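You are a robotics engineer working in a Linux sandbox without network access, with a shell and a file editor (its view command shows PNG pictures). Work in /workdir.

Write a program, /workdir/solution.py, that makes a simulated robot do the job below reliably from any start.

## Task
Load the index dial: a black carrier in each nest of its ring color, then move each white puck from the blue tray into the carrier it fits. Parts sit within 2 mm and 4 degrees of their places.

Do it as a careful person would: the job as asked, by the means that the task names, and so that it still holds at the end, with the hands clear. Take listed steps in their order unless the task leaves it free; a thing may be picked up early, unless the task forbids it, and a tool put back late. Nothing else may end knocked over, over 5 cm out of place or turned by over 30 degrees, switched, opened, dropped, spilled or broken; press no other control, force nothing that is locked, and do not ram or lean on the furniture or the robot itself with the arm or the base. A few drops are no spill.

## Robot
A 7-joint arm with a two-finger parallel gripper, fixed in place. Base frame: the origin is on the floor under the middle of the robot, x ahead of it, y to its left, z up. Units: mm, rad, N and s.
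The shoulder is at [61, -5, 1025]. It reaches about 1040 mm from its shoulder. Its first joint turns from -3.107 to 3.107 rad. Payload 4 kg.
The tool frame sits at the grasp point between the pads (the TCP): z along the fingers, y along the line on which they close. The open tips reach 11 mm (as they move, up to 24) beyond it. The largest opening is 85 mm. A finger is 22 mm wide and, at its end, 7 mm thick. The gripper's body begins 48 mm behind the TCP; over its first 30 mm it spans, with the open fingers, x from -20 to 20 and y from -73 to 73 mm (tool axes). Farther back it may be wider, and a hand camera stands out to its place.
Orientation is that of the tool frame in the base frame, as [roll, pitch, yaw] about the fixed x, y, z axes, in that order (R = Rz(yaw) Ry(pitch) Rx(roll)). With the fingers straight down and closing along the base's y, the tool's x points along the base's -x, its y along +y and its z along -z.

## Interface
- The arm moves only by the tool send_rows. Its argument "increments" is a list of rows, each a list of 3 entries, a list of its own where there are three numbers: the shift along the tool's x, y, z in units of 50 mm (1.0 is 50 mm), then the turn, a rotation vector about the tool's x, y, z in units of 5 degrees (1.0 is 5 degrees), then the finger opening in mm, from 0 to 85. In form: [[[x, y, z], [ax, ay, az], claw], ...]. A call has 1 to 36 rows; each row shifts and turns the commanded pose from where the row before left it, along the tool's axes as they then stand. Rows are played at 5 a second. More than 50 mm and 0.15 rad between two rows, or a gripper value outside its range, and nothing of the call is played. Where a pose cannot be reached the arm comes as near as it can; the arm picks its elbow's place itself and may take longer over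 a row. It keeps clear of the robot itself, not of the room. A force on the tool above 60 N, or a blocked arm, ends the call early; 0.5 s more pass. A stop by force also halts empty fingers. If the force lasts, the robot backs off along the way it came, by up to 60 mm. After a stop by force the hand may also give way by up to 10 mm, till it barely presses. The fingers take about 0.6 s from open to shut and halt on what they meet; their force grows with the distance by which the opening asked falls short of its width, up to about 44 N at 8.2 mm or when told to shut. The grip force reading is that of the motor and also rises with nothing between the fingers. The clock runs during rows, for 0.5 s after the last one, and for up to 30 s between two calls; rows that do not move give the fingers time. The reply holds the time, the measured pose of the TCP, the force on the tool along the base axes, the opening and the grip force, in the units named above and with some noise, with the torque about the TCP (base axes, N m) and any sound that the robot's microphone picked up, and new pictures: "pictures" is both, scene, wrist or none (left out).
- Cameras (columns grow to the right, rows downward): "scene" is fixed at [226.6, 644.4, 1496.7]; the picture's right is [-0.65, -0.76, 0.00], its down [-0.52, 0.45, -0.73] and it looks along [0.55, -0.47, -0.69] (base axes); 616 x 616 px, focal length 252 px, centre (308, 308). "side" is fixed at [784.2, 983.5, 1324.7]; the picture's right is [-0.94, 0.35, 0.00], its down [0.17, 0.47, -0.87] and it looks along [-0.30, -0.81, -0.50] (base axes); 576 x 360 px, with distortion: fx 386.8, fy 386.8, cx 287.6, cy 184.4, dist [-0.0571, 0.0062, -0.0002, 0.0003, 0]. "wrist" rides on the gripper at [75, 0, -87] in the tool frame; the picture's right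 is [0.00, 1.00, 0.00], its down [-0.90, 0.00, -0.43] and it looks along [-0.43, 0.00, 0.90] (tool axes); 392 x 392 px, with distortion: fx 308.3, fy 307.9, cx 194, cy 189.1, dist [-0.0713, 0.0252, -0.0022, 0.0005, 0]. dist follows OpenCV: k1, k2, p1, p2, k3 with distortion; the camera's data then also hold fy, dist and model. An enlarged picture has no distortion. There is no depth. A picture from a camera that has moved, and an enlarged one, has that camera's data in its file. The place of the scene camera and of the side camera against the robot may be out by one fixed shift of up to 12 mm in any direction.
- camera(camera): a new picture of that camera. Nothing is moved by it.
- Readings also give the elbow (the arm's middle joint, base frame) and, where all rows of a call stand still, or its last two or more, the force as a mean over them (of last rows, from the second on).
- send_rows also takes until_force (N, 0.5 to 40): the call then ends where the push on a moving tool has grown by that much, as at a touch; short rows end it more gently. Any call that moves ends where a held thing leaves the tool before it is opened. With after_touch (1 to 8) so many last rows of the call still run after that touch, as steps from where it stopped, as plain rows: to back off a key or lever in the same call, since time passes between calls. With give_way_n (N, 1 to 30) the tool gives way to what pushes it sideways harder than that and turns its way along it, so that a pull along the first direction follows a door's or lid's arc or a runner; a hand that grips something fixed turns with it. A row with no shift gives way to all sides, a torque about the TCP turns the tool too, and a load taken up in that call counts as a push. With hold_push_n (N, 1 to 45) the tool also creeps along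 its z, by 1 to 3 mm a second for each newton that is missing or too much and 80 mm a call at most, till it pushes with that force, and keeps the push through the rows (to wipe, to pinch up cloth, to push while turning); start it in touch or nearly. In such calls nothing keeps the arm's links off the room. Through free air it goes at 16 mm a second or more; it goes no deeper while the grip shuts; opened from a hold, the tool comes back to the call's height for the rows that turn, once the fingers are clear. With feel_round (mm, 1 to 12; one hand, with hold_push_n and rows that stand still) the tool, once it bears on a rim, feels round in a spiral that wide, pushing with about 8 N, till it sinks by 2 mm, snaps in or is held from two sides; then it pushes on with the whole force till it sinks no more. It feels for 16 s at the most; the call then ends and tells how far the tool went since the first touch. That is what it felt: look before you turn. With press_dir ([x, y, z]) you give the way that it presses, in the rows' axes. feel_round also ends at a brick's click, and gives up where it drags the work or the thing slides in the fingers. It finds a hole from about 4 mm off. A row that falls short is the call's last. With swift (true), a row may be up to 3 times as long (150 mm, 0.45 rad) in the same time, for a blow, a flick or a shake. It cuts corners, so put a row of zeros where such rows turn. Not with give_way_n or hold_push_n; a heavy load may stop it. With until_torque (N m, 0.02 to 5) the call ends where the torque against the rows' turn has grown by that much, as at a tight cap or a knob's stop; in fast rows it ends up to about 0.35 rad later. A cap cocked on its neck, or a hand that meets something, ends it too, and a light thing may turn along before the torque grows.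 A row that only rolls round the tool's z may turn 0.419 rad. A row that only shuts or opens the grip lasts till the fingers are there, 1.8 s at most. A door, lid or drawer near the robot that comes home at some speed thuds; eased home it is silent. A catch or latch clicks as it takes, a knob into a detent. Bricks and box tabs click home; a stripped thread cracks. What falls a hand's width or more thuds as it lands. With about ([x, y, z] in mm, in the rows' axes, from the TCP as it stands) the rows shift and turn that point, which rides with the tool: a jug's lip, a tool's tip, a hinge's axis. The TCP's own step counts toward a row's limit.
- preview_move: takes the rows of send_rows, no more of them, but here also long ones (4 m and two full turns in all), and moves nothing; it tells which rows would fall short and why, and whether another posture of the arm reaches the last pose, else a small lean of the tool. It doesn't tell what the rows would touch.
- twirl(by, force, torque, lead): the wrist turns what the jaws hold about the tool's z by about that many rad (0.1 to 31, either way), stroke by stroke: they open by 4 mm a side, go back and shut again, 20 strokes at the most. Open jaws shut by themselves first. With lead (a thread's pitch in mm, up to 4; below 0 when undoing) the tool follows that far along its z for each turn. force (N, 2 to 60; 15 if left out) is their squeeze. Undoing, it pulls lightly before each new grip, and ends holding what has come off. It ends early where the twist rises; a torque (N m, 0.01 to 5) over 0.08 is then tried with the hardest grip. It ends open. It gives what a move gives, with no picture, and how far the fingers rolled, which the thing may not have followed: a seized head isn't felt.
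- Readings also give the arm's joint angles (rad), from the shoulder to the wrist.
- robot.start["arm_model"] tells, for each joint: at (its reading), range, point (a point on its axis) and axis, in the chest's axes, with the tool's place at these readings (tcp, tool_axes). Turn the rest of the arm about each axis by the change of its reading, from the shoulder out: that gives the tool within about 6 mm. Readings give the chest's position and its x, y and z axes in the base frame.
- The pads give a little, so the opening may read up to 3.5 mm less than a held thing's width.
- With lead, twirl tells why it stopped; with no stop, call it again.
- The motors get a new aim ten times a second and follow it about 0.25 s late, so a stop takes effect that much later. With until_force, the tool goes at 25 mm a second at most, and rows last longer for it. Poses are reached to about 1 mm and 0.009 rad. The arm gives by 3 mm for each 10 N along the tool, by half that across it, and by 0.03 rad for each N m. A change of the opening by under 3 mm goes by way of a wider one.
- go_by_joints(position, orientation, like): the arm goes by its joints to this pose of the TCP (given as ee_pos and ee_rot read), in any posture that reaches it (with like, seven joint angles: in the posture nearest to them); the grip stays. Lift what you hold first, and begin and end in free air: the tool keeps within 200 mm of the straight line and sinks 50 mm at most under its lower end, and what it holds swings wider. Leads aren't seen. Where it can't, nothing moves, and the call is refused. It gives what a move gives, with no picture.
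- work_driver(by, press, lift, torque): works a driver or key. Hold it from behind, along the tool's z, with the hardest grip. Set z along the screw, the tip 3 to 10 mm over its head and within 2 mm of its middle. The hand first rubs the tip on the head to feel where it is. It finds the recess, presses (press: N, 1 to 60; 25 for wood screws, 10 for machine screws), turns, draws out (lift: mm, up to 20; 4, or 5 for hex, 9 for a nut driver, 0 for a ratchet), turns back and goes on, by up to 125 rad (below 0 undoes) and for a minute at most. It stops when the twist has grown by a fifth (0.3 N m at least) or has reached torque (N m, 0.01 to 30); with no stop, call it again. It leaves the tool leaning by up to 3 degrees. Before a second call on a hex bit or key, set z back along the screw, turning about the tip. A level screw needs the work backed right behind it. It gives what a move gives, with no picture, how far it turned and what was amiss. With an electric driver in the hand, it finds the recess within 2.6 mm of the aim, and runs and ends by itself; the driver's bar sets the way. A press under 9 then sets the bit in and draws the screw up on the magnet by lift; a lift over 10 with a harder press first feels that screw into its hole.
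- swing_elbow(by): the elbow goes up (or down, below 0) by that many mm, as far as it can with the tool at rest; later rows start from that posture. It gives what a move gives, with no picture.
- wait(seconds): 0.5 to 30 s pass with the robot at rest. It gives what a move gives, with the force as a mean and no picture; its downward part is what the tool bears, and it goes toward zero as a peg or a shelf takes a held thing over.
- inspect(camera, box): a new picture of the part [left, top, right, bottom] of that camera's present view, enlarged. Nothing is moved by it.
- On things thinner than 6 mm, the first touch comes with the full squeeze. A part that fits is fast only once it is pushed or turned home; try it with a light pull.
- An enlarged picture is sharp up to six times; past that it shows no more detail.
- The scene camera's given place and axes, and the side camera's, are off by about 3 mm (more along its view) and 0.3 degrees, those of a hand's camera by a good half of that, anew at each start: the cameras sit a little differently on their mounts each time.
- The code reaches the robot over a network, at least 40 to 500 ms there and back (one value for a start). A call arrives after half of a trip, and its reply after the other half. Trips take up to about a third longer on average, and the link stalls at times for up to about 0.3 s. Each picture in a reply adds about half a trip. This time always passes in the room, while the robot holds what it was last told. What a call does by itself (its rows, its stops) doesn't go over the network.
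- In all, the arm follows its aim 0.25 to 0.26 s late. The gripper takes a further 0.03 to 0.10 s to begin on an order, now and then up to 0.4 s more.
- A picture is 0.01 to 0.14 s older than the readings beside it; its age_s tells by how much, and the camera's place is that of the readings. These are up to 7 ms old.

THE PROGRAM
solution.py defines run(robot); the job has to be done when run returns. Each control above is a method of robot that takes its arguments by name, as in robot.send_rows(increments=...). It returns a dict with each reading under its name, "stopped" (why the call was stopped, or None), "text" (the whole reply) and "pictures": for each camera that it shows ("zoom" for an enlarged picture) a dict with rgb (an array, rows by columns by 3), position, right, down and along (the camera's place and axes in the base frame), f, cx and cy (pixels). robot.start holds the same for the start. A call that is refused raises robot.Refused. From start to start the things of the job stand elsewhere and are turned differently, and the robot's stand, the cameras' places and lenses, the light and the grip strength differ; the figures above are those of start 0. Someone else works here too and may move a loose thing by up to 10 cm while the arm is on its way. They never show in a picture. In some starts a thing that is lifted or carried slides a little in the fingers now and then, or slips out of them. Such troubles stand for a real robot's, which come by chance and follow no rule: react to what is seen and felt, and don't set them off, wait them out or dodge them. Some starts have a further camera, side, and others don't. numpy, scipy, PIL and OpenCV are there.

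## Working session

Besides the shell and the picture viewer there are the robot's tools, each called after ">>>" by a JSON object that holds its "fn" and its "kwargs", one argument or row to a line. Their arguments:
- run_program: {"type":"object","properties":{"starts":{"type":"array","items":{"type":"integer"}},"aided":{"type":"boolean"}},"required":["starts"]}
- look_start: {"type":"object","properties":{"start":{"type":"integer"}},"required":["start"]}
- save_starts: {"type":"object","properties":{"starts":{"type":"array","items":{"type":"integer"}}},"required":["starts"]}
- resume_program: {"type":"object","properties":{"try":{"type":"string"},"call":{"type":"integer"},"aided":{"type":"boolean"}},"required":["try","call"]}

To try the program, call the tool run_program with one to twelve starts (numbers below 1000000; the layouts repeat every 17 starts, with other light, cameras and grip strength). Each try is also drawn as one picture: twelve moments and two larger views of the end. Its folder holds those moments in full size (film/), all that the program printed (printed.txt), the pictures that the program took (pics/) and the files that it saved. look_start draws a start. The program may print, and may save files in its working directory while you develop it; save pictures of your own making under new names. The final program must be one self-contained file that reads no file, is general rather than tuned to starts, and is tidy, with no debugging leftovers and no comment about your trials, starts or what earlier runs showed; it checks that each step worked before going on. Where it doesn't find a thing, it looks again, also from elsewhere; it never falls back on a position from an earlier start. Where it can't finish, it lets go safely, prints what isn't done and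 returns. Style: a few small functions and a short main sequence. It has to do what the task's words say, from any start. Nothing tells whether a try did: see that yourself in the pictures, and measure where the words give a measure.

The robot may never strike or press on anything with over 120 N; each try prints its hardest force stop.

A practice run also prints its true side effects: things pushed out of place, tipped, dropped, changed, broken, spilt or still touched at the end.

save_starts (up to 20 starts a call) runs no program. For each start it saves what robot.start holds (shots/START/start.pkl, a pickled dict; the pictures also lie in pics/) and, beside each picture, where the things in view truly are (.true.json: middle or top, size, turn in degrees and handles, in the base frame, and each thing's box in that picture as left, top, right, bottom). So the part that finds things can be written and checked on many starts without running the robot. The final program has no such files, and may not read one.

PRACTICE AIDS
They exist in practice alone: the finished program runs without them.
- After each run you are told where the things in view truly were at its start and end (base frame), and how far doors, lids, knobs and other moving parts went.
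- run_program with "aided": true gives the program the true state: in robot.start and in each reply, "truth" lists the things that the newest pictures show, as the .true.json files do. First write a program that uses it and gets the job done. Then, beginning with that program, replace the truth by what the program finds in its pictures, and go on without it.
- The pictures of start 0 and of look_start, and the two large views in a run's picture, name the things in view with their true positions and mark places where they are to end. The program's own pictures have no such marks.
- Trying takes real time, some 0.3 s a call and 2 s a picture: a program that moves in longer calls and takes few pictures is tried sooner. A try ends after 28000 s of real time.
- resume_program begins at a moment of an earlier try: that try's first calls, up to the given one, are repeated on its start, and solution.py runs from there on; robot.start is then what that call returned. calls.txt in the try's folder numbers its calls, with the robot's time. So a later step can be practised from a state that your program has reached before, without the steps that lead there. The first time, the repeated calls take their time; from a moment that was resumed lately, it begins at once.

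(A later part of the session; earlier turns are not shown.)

```bash
cd /workdir && cat build.sh && cat src/a_see.py
```

```text
#!/bin/sh
cd /workdir
if [ "$1" = final ]; then cat src/a_see.py src/b_move.py src/c_job.py > solution.py; else cat src/a_see.py src/b_move.py src/c_job.py src/z_dev.py > solution.py; fi
python3 -c "import solution"
"""Load the index dial: carriers into the nests of their colour, then pucks into the carriers.

Lengths are in mm and angles in rad, in the base frame. Everything is found with the hand camera.
"""
from dataclasses import dataclass, replace

import cv2
import numpy as np
from scipy.ndimage import gaussian_filter1d, map_coordinates, maximum_filter
from scipy.optimize import least_squares
from scipy.spatial.transform import Rotation

UP = np.array([0.0, 0.0, 1.0])

# The parts. A carrier's ring colour tells the size of its pocket.
CARRIER_RADIUS, CARRIER_HEIGHT, CARRIER_RING = 29.0, 18.0, (25.7, 29.0)
PUCK_RADIUS = {"green": 18.0, "yellow": 21.0, "red": 24.0}
PUCK_HEIGHT, PUCK_CHAMFER = 19.0, 1.0
SEAT_DEPTH = 5.0  # of a nest, and of a carrier's pocket
TRAY_FLOOR = 4.0

# The dial.
DIAL_RADIUS, NEST_PITCH, NEST_RING = 101.0, 66.0, (18.1, 25.5)
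NEST_ABOVE_TABLE = 32.0
HUB_HEIGHT = 7.0  # above the nests' floors

# Weights of red, green and blue that bring out each paint.
PAINT = {"red": (1.0, -0.5, -0.5), "green": (-0.5, 1.0, -0.5), "yellow": (0.5, 0.5, -1.0)}


@dataclass(eq=False)
class Part:
    """A carrier or a puck, placed by the middle of its top face and by its axis."""
    kind: str
    colour: str
    top: np.ndarray
    axis: np.ndarray
    match: float = 0.0  # share of its outline that the pictures bear out

    @property
    def radius(self):
        return CARRIER_RADIUS if self.kind == "carrier" else PUCK_RADIUS[self.colour]

    @property
    def height(self):
        return CARRIER_HEIGHT if self.kind == "carrier" else PUCK_HEIGHT

    @property
    def foot(self):
        return self.top - self.height * self.axis

    @property
    def tilt(self):
        return np.arccos(min(1.0, self.axis[2]))


def unit(v):
    return v / np.linalg.norm(v, axis=-1, keepdims=True)


def apart(a, b):
    """Distance between two points as seen from above."""
    return float(np.hypot(a[0] - b[0], a[1] - b[1]))


def heading(angle):
    return np.stack([np.cos(angle), np.sin(angle), np.zeros_like(angle)], -1)


def ramp(value, low, high):
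    return np.clip((value - low) / (high - low), 0.0, 1.0)


# ---------------------------------------------------------------- seeing

class View:
    """One picture; `mount` is the shift and turn that correct its camera's stated place."""

    def __init__(self, picture, mount):
        axes = np.array([picture["right"], picture["down"], picture["along"]])
        self.picture = picture
        self.origin = picture["position"] + mount[:3] @ axes
        self.axes = Rotation.from_rotvec(mount[3:]).as_matrix() @ axes
        self.focal = np.array([picture["f"], picture.get("fy", picture["f"])])
        self.centre = np.array([picture["cx"], picture["cy"]])
        self.lens = np.array(picture.get("dist", np.zeros(5)))
        self.rgb = picture["rgb"].astype(np.float32)

    def pixels(self, points):
        local = (points - self.origin) @ self.axes.T
        depth = np.maximum(local[..., 2], 1.0)
        x, y = local[..., 0] / depth, local[..., 1] / depth
        k1, k2, p1, p2, k3 = self.lens
        r2 = x * x + y * y
        gain = 1 + r2 * (k1 + r2 * (k2 + r2 * k3))
        bent = np.stack([x * gain + 2 * p1 * x * y + p2 * (r2 + 2 * x * x),
                         y * gain + 2 * p2 * x * y + p1 * (r2 + 2 * y * y)], -1)
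        return bent * self.focal + self.centre

    def sample(self, image, points):
        """The image's values where these points show; NaN outside the picture."""
        uv = self.pixels(points)
        return map_coordinates(image, [uv[..., 1], uv[..., 0]], order=1, cval=np.nan)

    def grain(self, point):
        """Size of a pixel at a point."""
        return np.linalg.norm(point - self.origin) / self.focal[0]

    def gap(self, point, other):
        """How far apart two points look, in mm at the first."""
        return np.linalg.norm(self.pixels(point) - self.pixels(other)) * self.grain(point)

    def plane(self, z):
        """A square grid of points over what the picture shows at height z, and its step."""
        middle = self.origin + self.axes[2] * (z - self.origin[2]) / self.axes[2, 2]
        step = max(0.8, 1.1 * self.grain(middle))
        line = np.arange(-200, 201) * step
        x, y = np.meshgrid(line, line)
        return middle + np.stack([x, y, np.zeros_like(x)], -1), step

    def paint(self, colour):
        return self.rgb @ np.float32(PAINT[colour])

    def painted(self):
        """How surely each pixel is red, yellow or green."""
        warm = self.rgb[..., :2].max(-1)
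        return ramp((warm - self.rgb.min(-1)) / (warm + 20), 0.16, 0.32) * (warm > self.rgb[..., 2])

    def black(self):
        return ramp(-self.rgb.max(-1), -125, -85) * (1 - self.painted())

    def whiteness(self):
        return self.rgb.min(-1)


def spokes(axis, count=72):
    """Directions all round an axis."""
    first = unit(np.cross([0.0, 1.0, 0.0], axis))
    angle = np.linspace(0, 2 * np.pi, count, endpoint=False)[:, None]
    return np.cos(angle) * first + np.sin(angle) * np.cross(axis, first)


def band_mean(image, step, inner, outer):
    """Mean of a top-down image over a ring round each of its points."""
    line = np.arange(-int(outer / step) - 1, int(outer / step) + 2) * step
    r = np.hypot(*np.meshgrid(line, line))
    band = ramp(r, inner - step / 2, inner + step / 2) * ramp(-r, -outer - step / 2, -outer + step / 2)
    return cv2.filter2D(np.nan_to_num(image).astype(np.float32), -1, band / band.sum())


def peaks(score, grid, step, least):
    """The local bests of a top-down score, as (score, point)."""
    best = (score == maximum_filter(score, int(30 / step) | 1)) & (score > least)
    return list(zip(score[best], grid[best]))


def ring_colour(view, centre, radius):
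    points = centre + radius * spokes(UP)
    red, green, blue = (np.nanmedian(view.sample(view.rgb[..., c], points)) for c in range(3))
    if green > red:
        return "green"
    return "yellow" if green - blue > 0.4 * (red - blue) else "red"


def rim_edges(view, image, centre, directions, radius, reach, signed=True):
    """Points within `reach` of a circle where the image brightens most going outward."""
    step = 0.1
    blur = max(0.25, 0.7 * view.grain(centre))
    radii = radius + np.arange(-reach - blur, reach + blur, step)
    points = centre + directions[:, None] * radii[None, :, None]
    slope = gaussian_filter1d(view.sample(image, points), blur / step, axis=1, order=1, mode="nearest")
    slope = np.nan_to_num(slope if signed else np.abs(slope)) * blur / step
    best = slope.argmax(1)
    clear = (best > blur / step) & (best < len(radii) - 1 - blur / step) & (slope.max(1) > 2.0)
    return points[np.arange(len(points)), best][clear]


def rim_misses(origin, rays, centre, axis, radius):
    """By how much lines of sight miss a circle, in the circle's plane."""
    hits = origin + rays * (((centre - origin) @ axis) / (rays @ axis))[:, None]
    return np.linalg.norm(hits - centre, axis=1) - radius


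def outline(view, part, reach, sunk):
    """The edges seen of a part, as (camera, lines of sight, depth under its top, radius, number sought)."""
    around = spokes(part.axis)
    if part.kind == "carrier":
        image, rims = view.paint(part.colour), [(around, 0.0, CARRIER_RING[0])]
    else:
        facing = around @ (view.origin - part.top) > part.radius
        image, rims = view.whiteness(), [(around[~facing], PUCK_CHAMFER, part.radius)]
        if facing.any() and not sunk:
            rims.append((around[facing], PUCK_HEIGHT - PUCK_CHAMFER, part.radius))
    found = []
    for directions, depth, radius in rims:
        centre = part.top - depth * part.axis
        edges = rim_edges(view, image, centre, directions, radius, reach, signed=part.kind == "carrier")
        found.append((view.origin, edges - view.origin, depth, radius, len(directions)))
    return found


def fit_part(views, guess, rise=3.0, lean=0.05, sunk=False, reaches=(4.0, 2.0, 1.2)):
    """Fit a part to its edges; `rise` and `lean` tell how far its height and axis may differ from the guess."""
    def posed(x):
        return replace(guess, top=guess.top + x[:3], axis=unit(guess.axis + [x[3], x[4], 0.0]))

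    def misses(x):
        part = posed(x)
        return np.concatenate([rim_misses(origin, rays, part.top - depth * part.axis, part.axis, radius)
                               for origin, rays, depth, radius, _ in edges])

    def cost(x):
        miss = misses(x) / 0.4
        return np.r_[miss / (1 + miss ** 2) ** 0.25, x / [30.0, 30.0, rise, lean, lean]]

    x = np.zeros(5)
    for reach in reaches:
        edges = [rim for view in views for rim in outline(view, posed(x), reach, sunk)]
        x = least_squares(cost, x, x_scale=[1, 1, 1, 0.03, 0.03]).x
    slack = max(0.4, 0.5 * views[0].grain(guess.top))
    return replace(posed(x), match=np.sum(np.abs(misses(x)) < slack) / sum(rim[-1] for rim in edges))


def carrier_guesses(view, z):
    """Painted rings round a black middle at height z."""
    grid, step = view.plane(z)
    ring = band_mean(view.sample(view.painted(), grid), step, *CARRIER_RING)
    middle = band_mean(view.sample(view.black(), grid), step, -step, CARRIER_RING[0] - 2)
    return [Part("carrier", ring_colour(view, point, np.mean(CARRIER_RING)), point, UP, score)
            for score, point in peaks(ring * middle, grid, step, 0.25)]


def puck_guesses(view, z):
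    """White discs of a puck's size at height z."""
    grid, step = view.plane(z)
    white = view.sample(view.whiteness(), grid)
    dx, dy = (np.nan_to_num(cv2.Sobel(white, -1, *order)) / 8 for order in ((1, 0), (0, 1)))
    size = np.hypot(dx, dy) + 4.0
    guesses = []
    for colour, radius in PUCK_RADIUS.items():
        line = np.arange(-int(radius / step) - 2, int(radius / step) + 3) * step
        x, y = np.meshgrid(line, line)
        r = np.hypot(x, y) + 1e-6
        band = np.clip(1.2 - np.abs(r - radius + 0.3) / step, 0, 1)
        inward = -band / band.sum() / r
        edge = cv2.filter2D(dx / size, -1, inward * x) + cv2.filter2D(dy / size, -1, inward * y)
        bright = band_mean(ramp(white, 90, 140), step, -step, radius - 2)
        guesses += [Part("puck", colour, point, UP, score)
                    for score, point in peaks(edge * bright, grid, step, 0.4)]
    return guesses


def find_nests(view):
    """The six painted nest floors as (colour, middle), at whatever height they lie; or None."""
    best, nests = 0.0, None
    for z in view.origin[2] - np.geomspace(200, 520, 28):
        grid, step = view.plane(z)
        paint = view.sample(view.painted(), grid)
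        bare = view.sample(1 - view.painted() - view.black() / 2, grid)
        score = band_mean(paint, step, *NEST_RING) * band_mean(bare, step, -step, NEST_RING[0] - 1)
        rings = sorted(peaks(score, grid, step, 0.4), key=lambda ring: -ring[0])[:6]
        if len(rings) == 6:
            scores, points = map(np.array, zip(*rings))
            spread = np.linalg.norm(points - points.mean(0), axis=1)
            if np.abs(spread - NEST_PITCH).max() < 4 and scores.sum() > best:
                best = scores.sum()
                points = view.origin + (points - view.origin) * NEST_PITCH / spread.mean()
                nests = [(ring_colour(view, p, np.mean(NEST_RING)), p) for p in points]
    return nests


def fit_dial(pictures, nests):
    """Fit the nests and the camera's mount together; gives the nests, the mount and the share of edges that agree."""
    middle = np.mean([point for _, point in nests], axis=0)
    angles = np.array([np.arctan2(*(point - middle)[1::-1]) for _, point in nests])
    turn = np.angle(np.exp(6j * angles).mean()) / 6
    angles = np.round((angles - turn) / (np.pi / 3)) * np.pi / 3

    def floors(x):
        return x[6:9] + NEST_PITCH * heading(angles + x[9])

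    def misses(x):
        views, centres = [View(picture, x[:6]) for picture in pictures], floors(x)
        return np.concatenate([rim_misses(views[i].origin, sights @ views[i].axes, centres[n], UP, x[10])
                               for i, n, sights in edges])

    def cost(x):
        miss = misses(x) / 0.3
        return np.r_[miss / (1 + miss ** 2) ** 0.25, x[:3] / 3.0, x[3:6] / 0.005]

    x = np.r_[np.zeros(6), middle, turn, NEST_RING[0]]
    for reach in (8.0, 5.0, 2.5, 1.5):
        edges = []
        for i, picture in enumerate(pictures):
            view = View(picture, x[:6])
            for n, ((colour, _), centre) in enumerate(zip(nests, floors(x))):
                points = rim_edges(view, view.paint(colour), centre, spokes(UP), NEST_RING[0], reach)
                edges.append((i, n, (points - view.origin) @ view.axes.T))
        x = least_squares(cost, x, x_scale="jac").x
    match = np.sum(np.abs(misses(x)) < 0.5) / (len(edges) * len(spokes(UP)))
    return [(colour, point) for (colour, _), point in zip(nests, floors(x))], x[:6], match
```

```bash
cd /workdir && cat src/b_move.py src/c_job.py
```

```text
# ---------------------------------------------------------------- moving

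SHOULDER = np.array([60.0, 0.0, 1025.0])
ARM_FOLDED, ARM_SPAN = 280.0, 712.0  # the least and the most that is asked from shoulder to wrist
HAND_LENGTH = 310.0  # wrist to TCP
CAMERA_AT, CAMERA_ALONG = np.array([75.0, 0.0, -87.0]), unit(np.array([-0.43, 0.0, 0.90]))
CAMERA_DOWN = 0.445  # the lean at which the camera looks straight down
FINGER_HALF_WIDTH = 11.0
OPEN = 85.0
SURVEY_HEIGHT = 1080.0


def hand_axes(yaw, lean=0.0):
    """Fingers down and the camera on the side `yaw`, the finger tips leaning that way by `lean`."""
    return Rotation.from_euler("ZXY", [yaw, np.pi, lean]).as_matrix()


def bearing(point):
    return np.arctan2(point[1] - SHOULDER[1], point[0] - SHOULDER[0])


def reachable(point, axes):
    wrist = point - HAND_LENGTH * axes[:, 2]
    return apart(wrist, SHOULDER) > ARM_FOLDED and np.linalg.norm(wrist - SHOULDER) < ARM_SPAN


def tip_reach(opening):
    """How far the finger tips stand beyond the TCP."""
    return np.interp(opening, [0, 36, 48, 58, 70, 85], [24.0, 23.0, 21.4, 19.6, 16.3, 11.0])


def hand_points(opening):
    """Points on the outside of the fingers and of the gripper's body, in the tool frame."""
    tip, pad = tip_reach(opening), opening / 2
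    slices = [(tip, 11, pad), (tip, 11, pad + 7), (tip - 20, 11, pad + 9), (tip - 38, 14, pad + 22),
              (-48, 20, 73), (-48, 20, 35), (-48, 20, 0), (-80, 45, 0)]
    return np.array([[across * x, side * y, z] for z, x, y in slices for across in (-1, 0, 1) for side in (-1, 1)])


class Arm:
    """Straight moves in the base frame. Rows are relative, so the commanded pose is kept track of here."""

    def __init__(self, robot):
        self.robot = robot
        self.reading = robot.start
        self.aim, self.aim_axes = self.point, self.axes
        self.opening = OPEN

    @property
    def point(self):
        return np.array(self.reading["ee_pos"])

    @property
    def axes(self):
        return Rotation.from_euler("xyz", self.reading["ee_rot"]).as_matrix()

    @property
    def width(self):
        return self.reading["gripper_width"]

    @property
    def cramped(self):
        """Whether the elbow has swung far aside or a rolling joint is near its end."""
        joints = np.abs(self.reading["joint angles"])
        return joints[2] > 1.0 or joints[4] > 1.8 or joints[6] > 2.7

    def take_posture(self):
        """Bring the elbow up and the last joint to the middle of its range, high over the bench."""
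        self.rise_to(SURVEY_HEIGHT - 30)
        point = np.array([450.0, 0.0, SURVEY_HEIGHT])
        self.reading = self.robot.go_by_joints(position=list(point), orientation=[np.pi, 0.0, 0.0],
                                               like=[0.0, 0.2, 0.0, 1.5, 0.0, 1.4, 0.0])
        self.follow(point, hand_axes(0.0))

    def follow(self, point, axes):
        """Update the commanded pose after a move to (point, axes); tells whether the tool got there."""
        shift = self.point - point
        turn = Rotation.from_matrix(self.axes @ axes.T).as_rotvec()
        turned = np.linalg.norm(turn) < 0.02
        arrived = turned and np.linalg.norm(shift) < 6 and not self.reading["stopped"]
        self.aim = point + shift * (0.25 if arrived else 1.0)
        self.aim_axes = Rotation.from_rotvec(turn * (0.25 if turned else 1.0)).as_matrix() @ axes
        return arrived

    def move(self, point, axes=None, opening=None, pace=35.0, touch=None, rest=1):
        """Go straight to a pose by `pace` mm a row, or until a push of `touch` N; tells whether it got there."""
        axes = self.aim_axes if axes is None else axes
        self.opening = self.opening if opening is None else float(opening)
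        shift, turn = point - self.aim, Rotation.from_matrix(self.aim_axes.T @ axes).as_rotvec()
        count = int(np.clip(np.ceil(max(np.linalg.norm(shift) / pace, np.linalg.norm(turn) / 0.13)), 1, 33))
        rows = []
        for i in range(count):
            now = self.aim_axes @ Rotation.from_rotvec(turn * i / count).as_matrix()
            rows.append([list(now.T @ shift / count / 50), list(np.degrees(turn) / count / 5), self.opening])
        rows += [[[0, 0, 0], [0, 0, 0], self.opening]] * (0 if touch else rest)
        self.reading = self.robot.send_rows(increments=rows, **({"until_force": touch} if touch else {}))
        return self.follow(point, axes)

    def rise_to(self, z, pace=35.0):
        return self.aim[2] > z - 1 or self.move(np.r_[self.aim[:2], z], pace=pace, rest=0)

    def align(self, point):
        """Take out the last millimetre of error."""
        for _ in range(3):
            error = point - self.point
            if np.hypot(*error[:2]) < 0.5 and abs(error[2]) < 0.7:
                break
            self.move(self.aim + 0.8 * error)

    def set_fingers(self, opening):
        self.move(self.aim, opening=opening, rest=3)


# ---------------------------------------------------------------- the job

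TIP_CLEARANCE = 2.5  # between the finger tips and the rim of a seat
FREE_HEIGHT = 85.0  # above the table; the empty fingers travel this high
TRIES = 6


class Unfinished(Exception):
    """The job cannot go on."""


def grip_pose(part, yaw, lean):
    """The TCP and axes that grip a part as deep as its seat allows."""
    depth = part.height - SEAT_DEPTH - TIP_CLEARANCE - FINGER_HALF_WIDTH * np.sin(lean)
    axes = hand_axes(yaw, lean)
    tips = part.top - depth * UP + heading(yaw) * (3.0 + depth / 2) * np.tan(lean)
    return tips - tip_reach(2 * part.radius) * axes[:, 2], axes


def room_for_hand(point, axes, opening, obstacles):
    """The least gap between the hand and upright cylinders given as (middle of the top, radius)."""
    hand = point + hand_points(opening) @ axes.T
    gaps = [np.maximum(np.linalg.norm(hand[:, :2] - top[:2], axis=1) - radius, 3 * (hand[:, 2] - top[2])).min()
            for top, radius in obstacles]
    return min(gaps, default=np.inf)


def clutter(view, part, yaw):
    """How strong the edges are that the picture shows where the fingers would come down."""
    along, across = np.meshgrid(np.arange(-14.0, 14.1), part.radius + np.arange(4.0, 16.1))
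    worst = 0.0
    for side in (-1, 1):
        points = part.top - 5 * UP + along[..., None] * heading(yaw) + side * across[..., None] * heading(yaw + np.pi / 2)
        slope = np.hypot(*np.gradient(view.sample(view.whiteness(), points)))
        worst = max(worst, np.nan_to_num(np.minimum(slope, 12.0), nan=6.0).mean())
    return worst


def distinct(view, parts):
    """The best of each group of guesses that cover the same spot of the picture."""
    kept = []
    for part in sorted(parts, key=lambda part: -part.match):
        if all(view.gap(part.top, other.top) > 25 for other in kept):
            kept.append(part)
    return kept


class Job:
    def __init__(self, robot):
        self.robot = robot
        self.arm = Arm(robot)
        self.mount = np.zeros(6)
        self.dial = None  # middle of the nests' floors
        self.table = None
        self.seats = {"carrier": [], "puck": []}  # each part as it is to end
        self.done = []  # the seats seen to be filled
        self.loose = []  # the other parts, where they were last seen

    # ---- looking

    def look(self):
        return View(self.robot.camera(camera="wrist")["pictures"]["wrist"], self.mount)

    def close_up(self, point, half=48.0):
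        """An enlarged picture of what lies round a point."""
        camera = self.robot.start["pictures"]["wrist"]
        local = self.arm.axes.T @ (point - self.arm.point) - CAMERA_AT
        scale = camera["f"] / (local @ CAMERA_ALONG)
        middle = [camera["cx"], camera["cy"]] + scale * np.array([local[1], local @ np.cross(CAMERA_ALONG, [0, 1, 0])])
        size = camera["rgb"].shape[0]
        half = min(half * scale, size / 2)
        middle = np.clip(middle, half, size - half)
        box = [int(v) for v in np.r_[middle - half, middle + half]]
        return View(self.robot.inspect(camera="wrist", box=box)["pictures"]["zoom"], self.mount)

    def travel(self, point, axes, opening=None):
        """Move the empty hand, first rising clear of everything on the bench."""
        if self.arm.cramped:
            self.arm.take_posture()
        if self.table is not None:
            self.arm.rise_to(self.table + FREE_HEIGHT + tip_reach(self.arm.opening))
        return self.arm.move(point, axes, opening)

    def face(self, point, distance, yaw=0.0, lean=CAMERA_DOWN):
        """Point the camera at a point, the hand turned by `yaw` from its bearing and leaning as near `lean` as reach allows."""
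        for change in sorted(np.arange(-0.8, 0.81, 0.05), key=abs):
            axes = hand_axes(bearing(point) + yaw, np.clip(lean + change, -0.1, 0.9))
            tcp = point - axes @ (CAMERA_AT + distance * CAMERA_ALONG)
            if reachable(tcp, axes):
                return self.travel(tcp, axes, OPEN)
        return False

    def look_at(self, *args):
        self.face(*args)
        return self.look()

    def survey_views(self, round_number):
        """Pictures of the whole bench in reach; each round takes them from other places."""
        radius, lean, shift = [(440, 0.52, 0.0), (480, 0.68, 0.2), (380, 0.35, -0.2)][round_number % 3]
        angles = np.linspace(-0.65, 0.65, 4) + shift
        for angle in angles if bearing(self.arm.point) < 0 else angles[::-1]:
            point = np.r_[(SHOULDER + radius * heading(angle))[:2], SURVEY_HEIGHT]
            self.arm.rise_to(SURVEY_HEIGHT - 130)
            self.arm.move(point, hand_axes(angle, lean), OPEN)
            yield self.look()

    def find_dial(self):
        """Find the nests, and correct the hand camera's mount by viewing them from several sides."""
        for round_number in range(3):
            for view in self.survey_views(round_number):
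                nests = find_nests(view)
                if nests is None:
                    continue
                middle = np.mean([point for _, point in nests], axis=0)
                pictures = [self.look_at(middle, 250, yaw, lean).picture
                            for yaw, lean in ((0.0, 0.8), (1.1, 0.2), (0.0, 0.0), (-1.1, 0.2))]
                nests, mount, match = fit_dial(pictures + [view.picture], nests)
                if match > 0.6:
                    return self.note_dial(nests, mount)
        raise Unfinished("the dial was not found")

    def note_dial(self, nests, mount):
        self.mount = mount
        self.dial = np.mean([floor for _, floor in nests], axis=0)
        self.table = self.dial[2] - NEST_ABOVE_TABLE
        for colour, floor in sorted(nests, key=lambda nest: nest[1][1]):
            rim = floor + CARRIER_HEIGHT * UP
            self.seats["carrier"].append(Part("carrier", colour, rim, UP))
            self.seats["puck"].insert(0, Part("puck", colour, rim + (PUCK_HEIGHT - SEAT_DEPTH) * UP, UP))

    def on_dial(self, point):
        return apart(point, self.dial) < DIAL_RADIUS

    def spot(self, view, kind):
        """The parts of a kind in a picture that are not in a filled seat."""
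        if kind == "carrier":
            guesses, levels = carrier_guesses, (self.table + CARRIER_HEIGHT, self.dial[2] + 22, self.dial[2] + 36)
        else:
            guesses, levels = puck_guesses, (self.table + TRAY_FLOOR + PUCK_HEIGHT, self.dial[2] + 34)
        parts = [part for z in levels for part in guesses(view, z)
                 if part.match > 0.45 and self.on_dial(part.top) == (z > self.dial[2])]
        taken = [seat.top for seat in self.done if seat.kind == kind] + [self.dial + HUB_HEIGHT * UP]
        return [part for part in distinct(view, parts)
                if all(view.gap(part.top, point) > 4 for point in taken)]

    def remember(self, parts):
        for part in parts:
            known = [old for old in self.loose if old.kind == part.kind and apart(old.top, part.top) < 25]
            if all(old.match <= part.match + 0.05 for old in known):
                self.loose = [old for old in self.loose if old not in known] + [part]

    def forget(self, kind, point, within):
        self.loose = [part for part in self.loose if part.kind != kind or apart(part.top, point) > within]

    def find(self, seat):
        """A loose part for a seat, with a picture of it from straight above; or None."""
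        for round_number in range(4):
            for _ in range(8):
                hints = [part for part in self.loose if (part.kind, part.colour) == (seat.kind, seat.colour)]
                if not hints:
                    break
                hint = max(hints, key=lambda part: min(part.match, 0.75) - apart(part.top, seat.top) / 5000)
                view = self.look_at(hint.top, 210 if not self.on_dial(hint.top) else 190)
                self.forget(seat.kind, hint.top, 60)
                parts = self.spot(view, seat.kind)
                self.remember(parts)
                for part in parts:
                    if apart(part.top, hint.top) < 25 and part.colour == seat.colour:
                        self.forget(seat.kind, part.top, 25)
                        part = fit_part([view], part)
                        if part.match > 0.6:
                            return part, view
            if round_number < 3:
                for view in self.survey_views(round_number):
                    self.remember(self.spot(view, seat.kind))
        return None

    # ---- handling

    def seat_yaw(self, seat):
        """The yaw at which the fingers close along the dial's radius, clear of the neighbouring nests."""
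        across = np.arctan2(*(seat.top - self.dial)[1::-1]) + np.pi / 2
        return bearing(seat.top) + (across - bearing(seat.top) + np.pi / 2) % np.pi - np.pi / 2

    def choose_grip(self, part, view, seat, blocked):
        """The yaw and lean that reach both part and seat and leave the fingers most room."""
        obstacles = [(other.top, other.radius) for other in self.loose + self.done if apart(other.top, part.top) > 20]
        obstacles.append((self.dial + SEAT_DEPTH * UP, DIAL_RADIUS))
        grips = []
        for turn in np.radians(np.arange(-90, 91, 7.5)):
            yaw = bearing(part.top) + turn
            for lean in np.radians(np.arange(0, 41, 2)):
                point, axes = grip_pose(part, yaw, lean)
                seat_point, seat_axes = grip_pose(seat, self.seat_yaw(seat), lean)
                if reachable(point + FREE_HEIGHT * UP, axes) and reachable(seat_point + 35 * UP, seat_axes):
                    room = room_for_hand(point, axes, 2 * part.radius + 10, obstacles)
                    cost = 2 * max(0.0, 6 - room) + clutter(view, part, yaw) + 0.5 * abs(turn) + 8 * lean
                    cost += sum(20 * max(0.0, np.cos(2 * (yaw - old))) ** 2 for old in blocked)
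                    grips.append((cost, yaw, lean))
                    break
        return min(grips)[1:] if grips else None

    def holds(self, part):
        return abs(self.arm.width - 2 * part.radius) < 3

    def see_again(self, part):
        """The part as a close-up shows it, or None if it is no longer there."""
        seen = fit_part([self.close_up(part.top)], part)
        return seen if seen.match > 0.5 and apart(seen.top, part.top) < 4 else None

    def pick(self, part, view, seat, blocked):
        """Grip a part and lift it; gives its top and axis in the tool frame, or None."""
        arm = self.arm
        grip = self.choose_grip(part, view, seat, blocked)
        if grip is None:
            return None
        point, axes = grip_pose(part, *grip)
        high = self.table + FREE_HEIGHT + tip_reach(2 * part.radius)
        self.travel(np.r_[point[:2], high], axes, 2 * part.radius + 10)
        self.remember([part])
        seen = self.see_again(part)
        if seen is None:
            return None
        point, axes = grip_pose(seen, *grip)
        if not arm.move(point, axes, pace=5.0, touch=7.0):
            blocked.append(grip[0])
            return None
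        arm.align(point)
        if self.see_again(seen) is None:
            return None
        arm.set_fingers(2 * part.radius - 12)
        if not self.holds(part):
            arm.set_fingers(2 * part.radius + 10)
            return None
        self.forget(part.kind, part.top, 25)
        held = replace(seen, top=arm.axes.T @ (seen.top - arm.point) * [1, 0, 1], axis=arm.axes.T @ seen.axis)
        overhang = DIAL_RADIUS + part.radius + 4 - apart(part.top, self.dial)
        if overhang > 0 and not self.on_dial(part.top):
            arm.move(arm.aim + overhang * unit((part.top - self.dial) * [1, 1, 0]) + 1.5 * UP, pace=5.0, touch=7.0)
        return held

    def measure_held(self, held):
        """The held part's top and axis in the tool frame, as the camera sees them now."""
        arm = self.arm
        guess = replace(held, top=arm.point + arm.axes @ held.top, axis=arm.axes @ held.axis)
        seen = fit_part([self.close_up(guess.top)], guess, lean=0.1 if held.kind == "carrier" else 0.02)
        return replace(seen, top=arm.axes.T @ (seen.top - arm.point) * [1, 0, 1], axis=arm.axes.T @ seen.axis)

    def level_axes(self, held, seat):
        """The hand's axes that hold the part upright over its seat."""
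        return hand_axes(self.seat_yaw(seat), np.arctan2(held.axis[0], -held.axis[2]))

    def place(self, held, seat):
        """Carry the held part to its seat, lower it in and let go; False if it is lost on the way."""
        arm = self.arm
        for attempt in range(3):
            axes = self.level_axes(held, seat)
            over = seat.top + (seat.height + 10) * UP - axes @ held.top
            if not (arm.rise_to(over[2], pace=15.0) and arm.move(over, axes, pace=25.0) and self.holds(held)):
                return False
            held = self.measure_held(held)
            axes = self.level_axes(held, seat)
            home = seat.top - axes @ held.top
            arm.move(home + (SEAT_DEPTH + 3) * UP, axes, pace=5.0, touch=6.0)
            arm.align(seat.top - arm.axes @ held.top + (SEAT_DEPTH + 3) * UP)
            arm.move(arm.aim - (SEAT_DEPTH + 7) * UP, pace=2.0, touch=8.0)
            self.gap = arm.point - home
            if arm.point[2] - home[2] < 2.0:
                break
        arm.set_fingers(2 * held.radius + 8)
        return True

    def sits(self, seat, views):
        seen = fit_part(views, seat, lean=0.1, sunk=True)
        return seen.match > 0.45 and apart(seen.top, seat.top) < 1.6 and abs(seen.top[2] - seat.top[2]) < 1.6 and seen.tilt < 0.05

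    def fill(self, seat):
        blocked = []
        for _ in range(TRIES):
            found = self.find(seat)
            if found is None:
                break
            held = self.pick(*found, seat, blocked)
            if held is None:
                continue
            if self.place(held, seat):
                self.arm.rise_to(self.arm.aim[2] + 40, pace=15.0)
                self.arm.move(self.arm.aim, opening=OPEN)
                views = [self.close_up(seat.top)]
                self.face(seat.top, 170)
                self.sits(seat, views + [self.close_up(seat.top)])
                self.done.append(seat)
                return
            self.remember([replace(held, top=np.r_[self.arm.point[:2], self.table + held.height], axis=UP)])
            self.look()
        raise Unfinished(f"no {seat.colour} {seat.kind} could be seated")

    def check_dial(self):
        views = [self.look_at(self.dial + 20 * UP, 240, yaw, lean) for yaw, lean in ((1.3, 0.1), (0.0, 0.6), (-1.3, 0.1))]
        return [self.sits(seat, views) for seat in self.done]


def run(robot):
    job = Job(robot)
    try:
        job.arm.take_posture()
        job.find_dial()
        for kind in ("carrier", "puck"):
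            for seat in job.seats[kind]:
                job.fill(seat)
        job.check_dial()
    except Unfinished as reason:
        print("Not done:", reason)
    job.arm.rise_to(job.table + 200)
```

```bash
cd /workdir && cat src/z_dev.py; ls; ls runs 2>/dev/null | tail -20
```

```text
# ---- development logging
import pickle as _pk, traceback as _tb
np.set_printoptions(precision=1, suppress=True, linewidth=200)
_LOG = []
_TXT = []
_print = print
def print(*a):
    s = ' '.join(str(x) for x in a); _TXT.append(s)
    if s.startswith(('Not done', 'All')): _print(s)
class _Spy:
    def __init__(s, robot): s.r = robot; s.start = robot.start; s.Refused = robot.Refused; s.truth = robot.start.get('truth'); s.n = 0
    def __getattr__(s, name):
        def call(**kw):
            r = getattr(s.r, name)(**kw); s.n += 1
            if r.get('truth'): s.truth = r['truth']
            st = r.get('stopped')
            if (st and 'as much as was asked' not in st) or 'out of reach' in r['text'] or 'sound' in r['text'] or 'thud' in r['text']:
                print('  !!', s.n, name, r.get('clock'), r.get('ee_pos'), r.get('gripper_width'), [l[:150] for l in r['text'].split('\n') if any(w in l for w in ('stop', 'reach', 'sound', 'thud', 'left'))])
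            _LOG.append(('call', s.n, name, {k: v for k, v in kw.items() if k != 'increments'}, r))
            return r
        return call
def _p(p):
    return None if p is None else '%s %s %s t%.1f m%.2f' % (p.kind[0], p.colour[0], p.top, np.degrees(np.arccos(min(1, abs(p.axis[2])))), p.match)
def _true(p):
    th = [t for t in (_SPY.truth or []) if 'test ' + p.kind in t['name']]
    if not th: return ''
    t = min(th, key=lambda t: apart(t['centre'], p.top))
    return ' true-d %s t%s' % (p.top - p.axis * p.height / 2 - t['centre'], t['tilt'])
_fit = fit_part
def fit_part(views, guess, **kw):
    import sys
    r = _fit(views, guess, **kw); who = sys._getframe(1).f_code.co_name
    _LOG.append(('fit', _SPY.n, who, [v.picture for v in views], guess.__dict__, r.__dict__, _SPY.truth, kw))
    print('   ', _SPY.n, who, _p(r), 'd', r.top - guess.top, _true(r))
    return r
_fd = fit_dial
def fit_dial(p, n):
    r = _fd(p, n); print('dial', np.round(np.mean([q for _, q in r[0]], 0), 2).tolist(), r[1][:3], r[1][3:] * 1000, round(r[2], 2)); _LOG.append(('dial', r)); return r
def _wrap(name, show):
    f = getattr(Job, name)
    def g(self, *a, **k):
        r = f(self, *a, **k); s = show(self, a, r)
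        if s: print(' ', _SPY.n, round(self.arm.reading['clock']), name, s)
        return r
    setattr(Job, name, g)
_wrap('choose_grip', lambda j, a, r: r and 'yaw %.0f lean %.0f j %s' % (np.degrees(r[0] - bearing(a[0].top)), np.degrees(r[1]), j.arm.reading['joint angles']))
_wrap('pick', lambda j, a, r: '%s w %.1f' % (_p(r), j.arm.width))
_wrap('place', lambda j, a, r: '%s gap %s' % (r, getattr(j, 'gap', None)))
_tp = Arm.take_posture
def _tp2(self):
    print('posture', _SPY.n, self.reading['joint angles']); _tp(self)
Arm.take_posture = _tp2
_run = run
def run(robot):
    global _SPY
    _SPY = _Spy(robot)
    try: _run(_SPY)
    finally: _pk.dump(_LOG, open('log.pkl', 'wb')); open('dev.txt', 'w').write('\n'.join(_TXT) + '\n')
build.sh
ev.py
geo0.py
geo1.py
geo2.py
m.npy
m.py
mont.py
mont2.py
my
pics
runs
shots
solution.py
src
start0
summ.py
t1.py
x.npy
002_start0
003_start0
004_start0
005_start0
006_start1
006_start2
006_start3
006_start4
007_start3
007_start5
007_start6
007_start7
007_start8
007_start9
```

```bash
cd /workdir && for d in runs/007*; do echo == $d; grep -E '!!|None|posture|Not|dial ' $d/dev.txt | grep -v check_dial | cut -c1-200; grep -c ' place ' $d/dev.txt; done
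```

```text
== runs/007_start3
posture 0 [0.042, 0.295, -0.625, 1.449, 0.173, 1.452, 2.475]
dial [504.76, 98.09, 827.7] [-1.6 -1.2 -4.3] [ 4.  -1.7 -2. ] 1.0
12
== runs/007_start5
posture 0 [2.019, -0.496, 1.225, 1.595, 0.469, 1.71, 2.375]
dial [603.61, -51.72, 827.27] [ 0.8  0.6 -1.5] [-4.2  1.4 -1.1] 0.99
  !! 94 send_rows 157.6 [566.5, 210.6, 882.9] 45.9 ['stopped in row 9: the held thing left the tool; the commanded pose is now the measured one']
  126 204 pick None w 68.1
13
== runs/007_start6
posture 0 [-0.822, 0.045, 0.024, 1.47, -0.002, 1.627, -2.297]
dial [454.27, -102.74, 826.98] [-0.6  1.   0.8] [ 2.1  3.8 -0.5] 1.0
12
== runs/007_start7
posture 0 [0.644, 0.236, -0.049, 1.274, 0.012, 1.63, 2.45]
dial [654.13, -52.54, 827.66] [ 2.2  1.3 -0.7] [-1.1 -2.6 -0.6] 1.0
12
== runs/007_start8
posture 0 [0.639, 0.246, -0.127, 1.421, 0.031, 1.475, 2.375]
dial [504.22, -1.81, 827.27] [ 3.1 -2.2  0.5] [ 3.6 -2.6  0.3] 1.0
12
== runs/007_start9
posture 0 [-0.045, 0.298, -0.682, 1.504, 0.19, 1.407, 2.494]
dial [603.91, -101.71, 827.04] [ 1.   0.5 -0.1] [ 1.9 -1.3  0.7] 1.0
12
```

```bash
cd /workdir && cat runs/007_start5/dev.txt | cut -c1-150 | head -60; ls runs/007_start5; cat runs/007_start5/printed.txt
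```

```text
posture 0 [2.019, -0.496, 1.225, 1.595, 0.469, 1.71, 2.375]
dial [603.61, -51.72, 827.27] [ 0.8  0.6 -1.5] [-4.2  1.4 -1.1] 0.99
    23 find c g [662.7  81.7 812.5] t0.1 m1.00 d [-0.2  0.4 -0.8]  true-d [-0.3  0.7 -0.5] t0
  23 45 choose_grip yaw 8 lean 0 j [0.044, 0.515, -0.126, 1.758, 0.15, 0.433, -0.131]
    25 see_again c g [662.7  81.1 813.3] t0.1 m1.00 d [-0.  -0.6  0.8]  true-d [-0.3  0.1  0.3] t0
    28 see_again c g [662.8  81.4 813.3] t0.1 m1.00 d [0.1 0.3 0.1]  true-d [-0.2  0.4  0.3] t0
  29 54 pick c g [-0.1 -0.   9.1] t0.2 m1.00 w 57.9
    32 measure_held c g [ 603.6 -117.3  874.2] t0.4 m1.00 d [0.1 0.2 0. ]  true-d [-0.4 -0.3  0.2] t0
  35 65 place True gap [ 0.7 -0.2  0.1]
    40 sits c g [ 603.7 -117.8  845.5] t0.1 m1.00 d [ 0.3 -0.   0.2]  true-d [-0.3  0.2  0.5] t0
    42 find c y [647.  280.1 812.1] t0.0 m1.00 d [ 0.2 -0.1 -1.2]  true-d [-0.   0.1 -0.9] t0
  42 74 choose_grip yaw -53 lean 0 j [0.354, 0.59, -0.138, 1.607, 0.169, 0.504, -0.14]
    44 see_again c y [646.6 279.9 813.2] t0.1 m1.00 d [-0.4 -0.1  1.1]  true-d [-0.4 -0.1  0.2] t0
    49 see_again c y [646.7 280.2 813.4] t0.1 m1.00 d [0.1 0.3 0.2]  true-d [-0.3  0.2  0.4] t0
  50 87 pick c y [1.  0.  8.9] t0.1 m1.00 w 57.7
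    53 measure_held c y [661.2 -84.4 873.1] t0.3 m1.00 d [-0.2  0.6  0.2]  true-d [-0.8  0.6  0.1] t0
  56 99 place True gap [ 0.8 -0.3  0.2]
    61 sits c y [660.6 -85.1 844.8] t0.7 m0.95 d [-0.1 -0.2 -0.5]  true-d [-0.4 -0.2 -0.2] t0
    63 find c r [540.  157.2 811.8] t0.0 m1.00 d [-0.1 -0.4 -1.5]  true-d [-1.   0.2 -1.2] t0
  63 107 choose_grip yaw 53 lean 0 j [0.283, 0.318, -0.04, 2.084, 0.045, 0.298, -0.035]
    65 see_again c r [540.5 157.4 813.3] t0.1 m1.00 d [0.5 0.2 1.6]  true-d [-0.5  0.4  0.3] t0
    67 see_again c r [540.7 157.3 813.5] t0.2 m1.00 d [ 0.2 -0.1  0.1]  true-d [-0.3  0.3  0.5] t0
  68 116 pick c r [0.4 0.  9.2] t0.2 m1.00 w 57.6
    71 measure_held c r [545.8 -83.2 873.4] t0.2 m1.00 d [-0.9  1.1 -0. ]  true-d [-1.2  0.9  0.4] t0
  77 132 place True gap [-0.4  0.1  0.2]
    82 sits c r [545.9 -85.4 845.8] t0.6 m1.00 d [-0.5 -0.8  0.5]  true-d [-1.1  0.6  0.8] t0
    84 find c r [501.6 368.6 812.1] t0.0 m1.00 d [ 0.   0.4 -1.2]  true-d [-0.4  0.6 -0.9] t0
  84 142 choose_grip yaw 7 lean 0 j [0.604, 0.452, -0.127, 1.866, 0.166, 0.391, -0.152]
    86 see_again c r [501.5 368.4 813.4] t0.1 m1.00 d [-0.1 -0.2  1.4]  true-d [-0.5  0.4  0.4] t0
    91 see_again c r [501.4 368.2 813.3] t0.2 m1.00 d [-0.1 -0.3 -0.1]  true-d [-0.6  0.2  0.3] t0
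  92 154 pick c r [ 0.2 -0.   8.9] t0.2 m1.00 w 57.8
  !! 94 send_rows 157.6 [566.5, 210.6, 882.9] 45.9 ['stopped in row 9: the held thing left the tool; the commanded pose is now the measured one']
  94 158 place False gap [-0.4  0.1  0.2]
    100 find c r [535.2 286.1 812.1] t0.0 m1.00 d [ 0.3  0.3 -1.1]  true-d [-0.8  0.1 -0.9] t0
  100 163 choose_grip yaw -45 lean 0 j [0.463, 0.41, -0.106, 1.937, 0.138, 0.353, -0.126]
    102 see_again c r [535.  285.7 813.4] t0.3 m1.00 d [-0.3 -0.4  1.2]  true-d [-1.  -0.3  0.4] t0
    107 see_again c r [535.  285.9 813.4] t0.2 m1.00 d [0.  0.2 0. ]  true-d [-1.  -0.2  0.4] t0
  108 175 pick c r [-0.4 -0.   9.5] t0.4 m1.00 w 57.9
    111 measure_held c r [661.2 -19.2 871.6] t0.1 m1.00 d [-0.5 -0.1  0. ]  true-d [-0.8  0.8  0.6] t0
  115 188 place True gap [0.6 0.1 0.1]
    120 sits c r [661.1 -19.4 846. ] t0.8 m1.00 d [ 0.2 -0.5  0.8]  true-d [-0.9 -0.5  1. ] t0
    122 find c y [663.3 370.9 812.5] t0.0 m1.00 d [-0.1  0.2 -0.8]  true-d [-0.7 -0.1 -0.5] t0
  122 197 choose_grip yaw -45 lean 6 j [0.503, 0.707, -0.084, 1.386, 0.103, 0.607, -0.079]
    124 see_again c y [662.7 370.9 813.3] t0.1 m1.00 d [-0.6 -0.   0.8]  true-d [-1.3 -0.1  0.3] t0
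    126 see_again c y [662.7 370.9 813.3] t0.1 m0.00 d [0. 0. 0.]  true-d [ 88.7 -35.1   0.3] t0
  126 204 pick None w 68.1
    131 find c y [573.8 406.2 812.2] t0.0 m1.00 d [ 0.4 -0.1 -1.1]  true-d [-0.2  0.2 -0.8] t0
  131 210 choose_grip yaw -68 lean 0 j [0.602, 0.597, -0.099, 1.592, 0.12, 0.511, -0.096]
    133 see_again c y [573.3 406.4 813.3] t0.1 m1.00 d [-0.5  0.2  1.1]  true-d [-0.7  0.4  0.3] t0
    137 see_again c y [573.3 406.2 813.4] t0.2 m1.00 d [ 0.1 -0.2  0.1]  true-d [-0.7  0.2  0.4] t0
  138 223 pick c y [-0.1 -0.   9.3] t0.3 m1.00 w 58.1
    141 measure_held c y [546.4 -17.2 873.9] t0.3 m1.00 d [0.4 1.2 0.1]  true-d [-0.6 -0.2 -0.1] t0
  146 237 place True gap [ 0.5  0.2 -0.2]
    151 sits c y [546.5 -18.6 845. ] t0.3 m1.00 d [-0.  -0.1 -0.2]  true-d [-0.4  0.4  0. ] t0
    153 find c g [652.3 173.4 812.6] t0.1 m1.00 d [ 0.  -0.1 -0.7]  true-d [ 0.3  0.4 -0.4] t0
  153 245 choose_grip yaw -53 lean 0 j [0.307, 0.517, 0.035, 1.738, -0.038, 0.438, 0.035]
    155 see_again c g [651.7 173.3 813.6] t0.1 m1.00 d [-0.6 -0.1  1. ]  true-d [-0.3  0.3  0.6] t0
    159 see_again c g [651.7 173.5 813.6] t0.2 m1.00 d [0.  0.1 0. ]  true-d [-0.3  0.4  0.6] t0
  160 257 pick c g [-0.2  0.   9.1] t0.3 m1.00 w 58.0
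    163 measure_held c g [603.4  14.8 872.9] t0.4 m1.00 d [ 0.6  0.2 -0.2]  true-d [-0.5 -0.2 -0.1] t0
calls.txt
dev.txt
film
film.png
log.pkl
pics
printed.txt
solution.py
```

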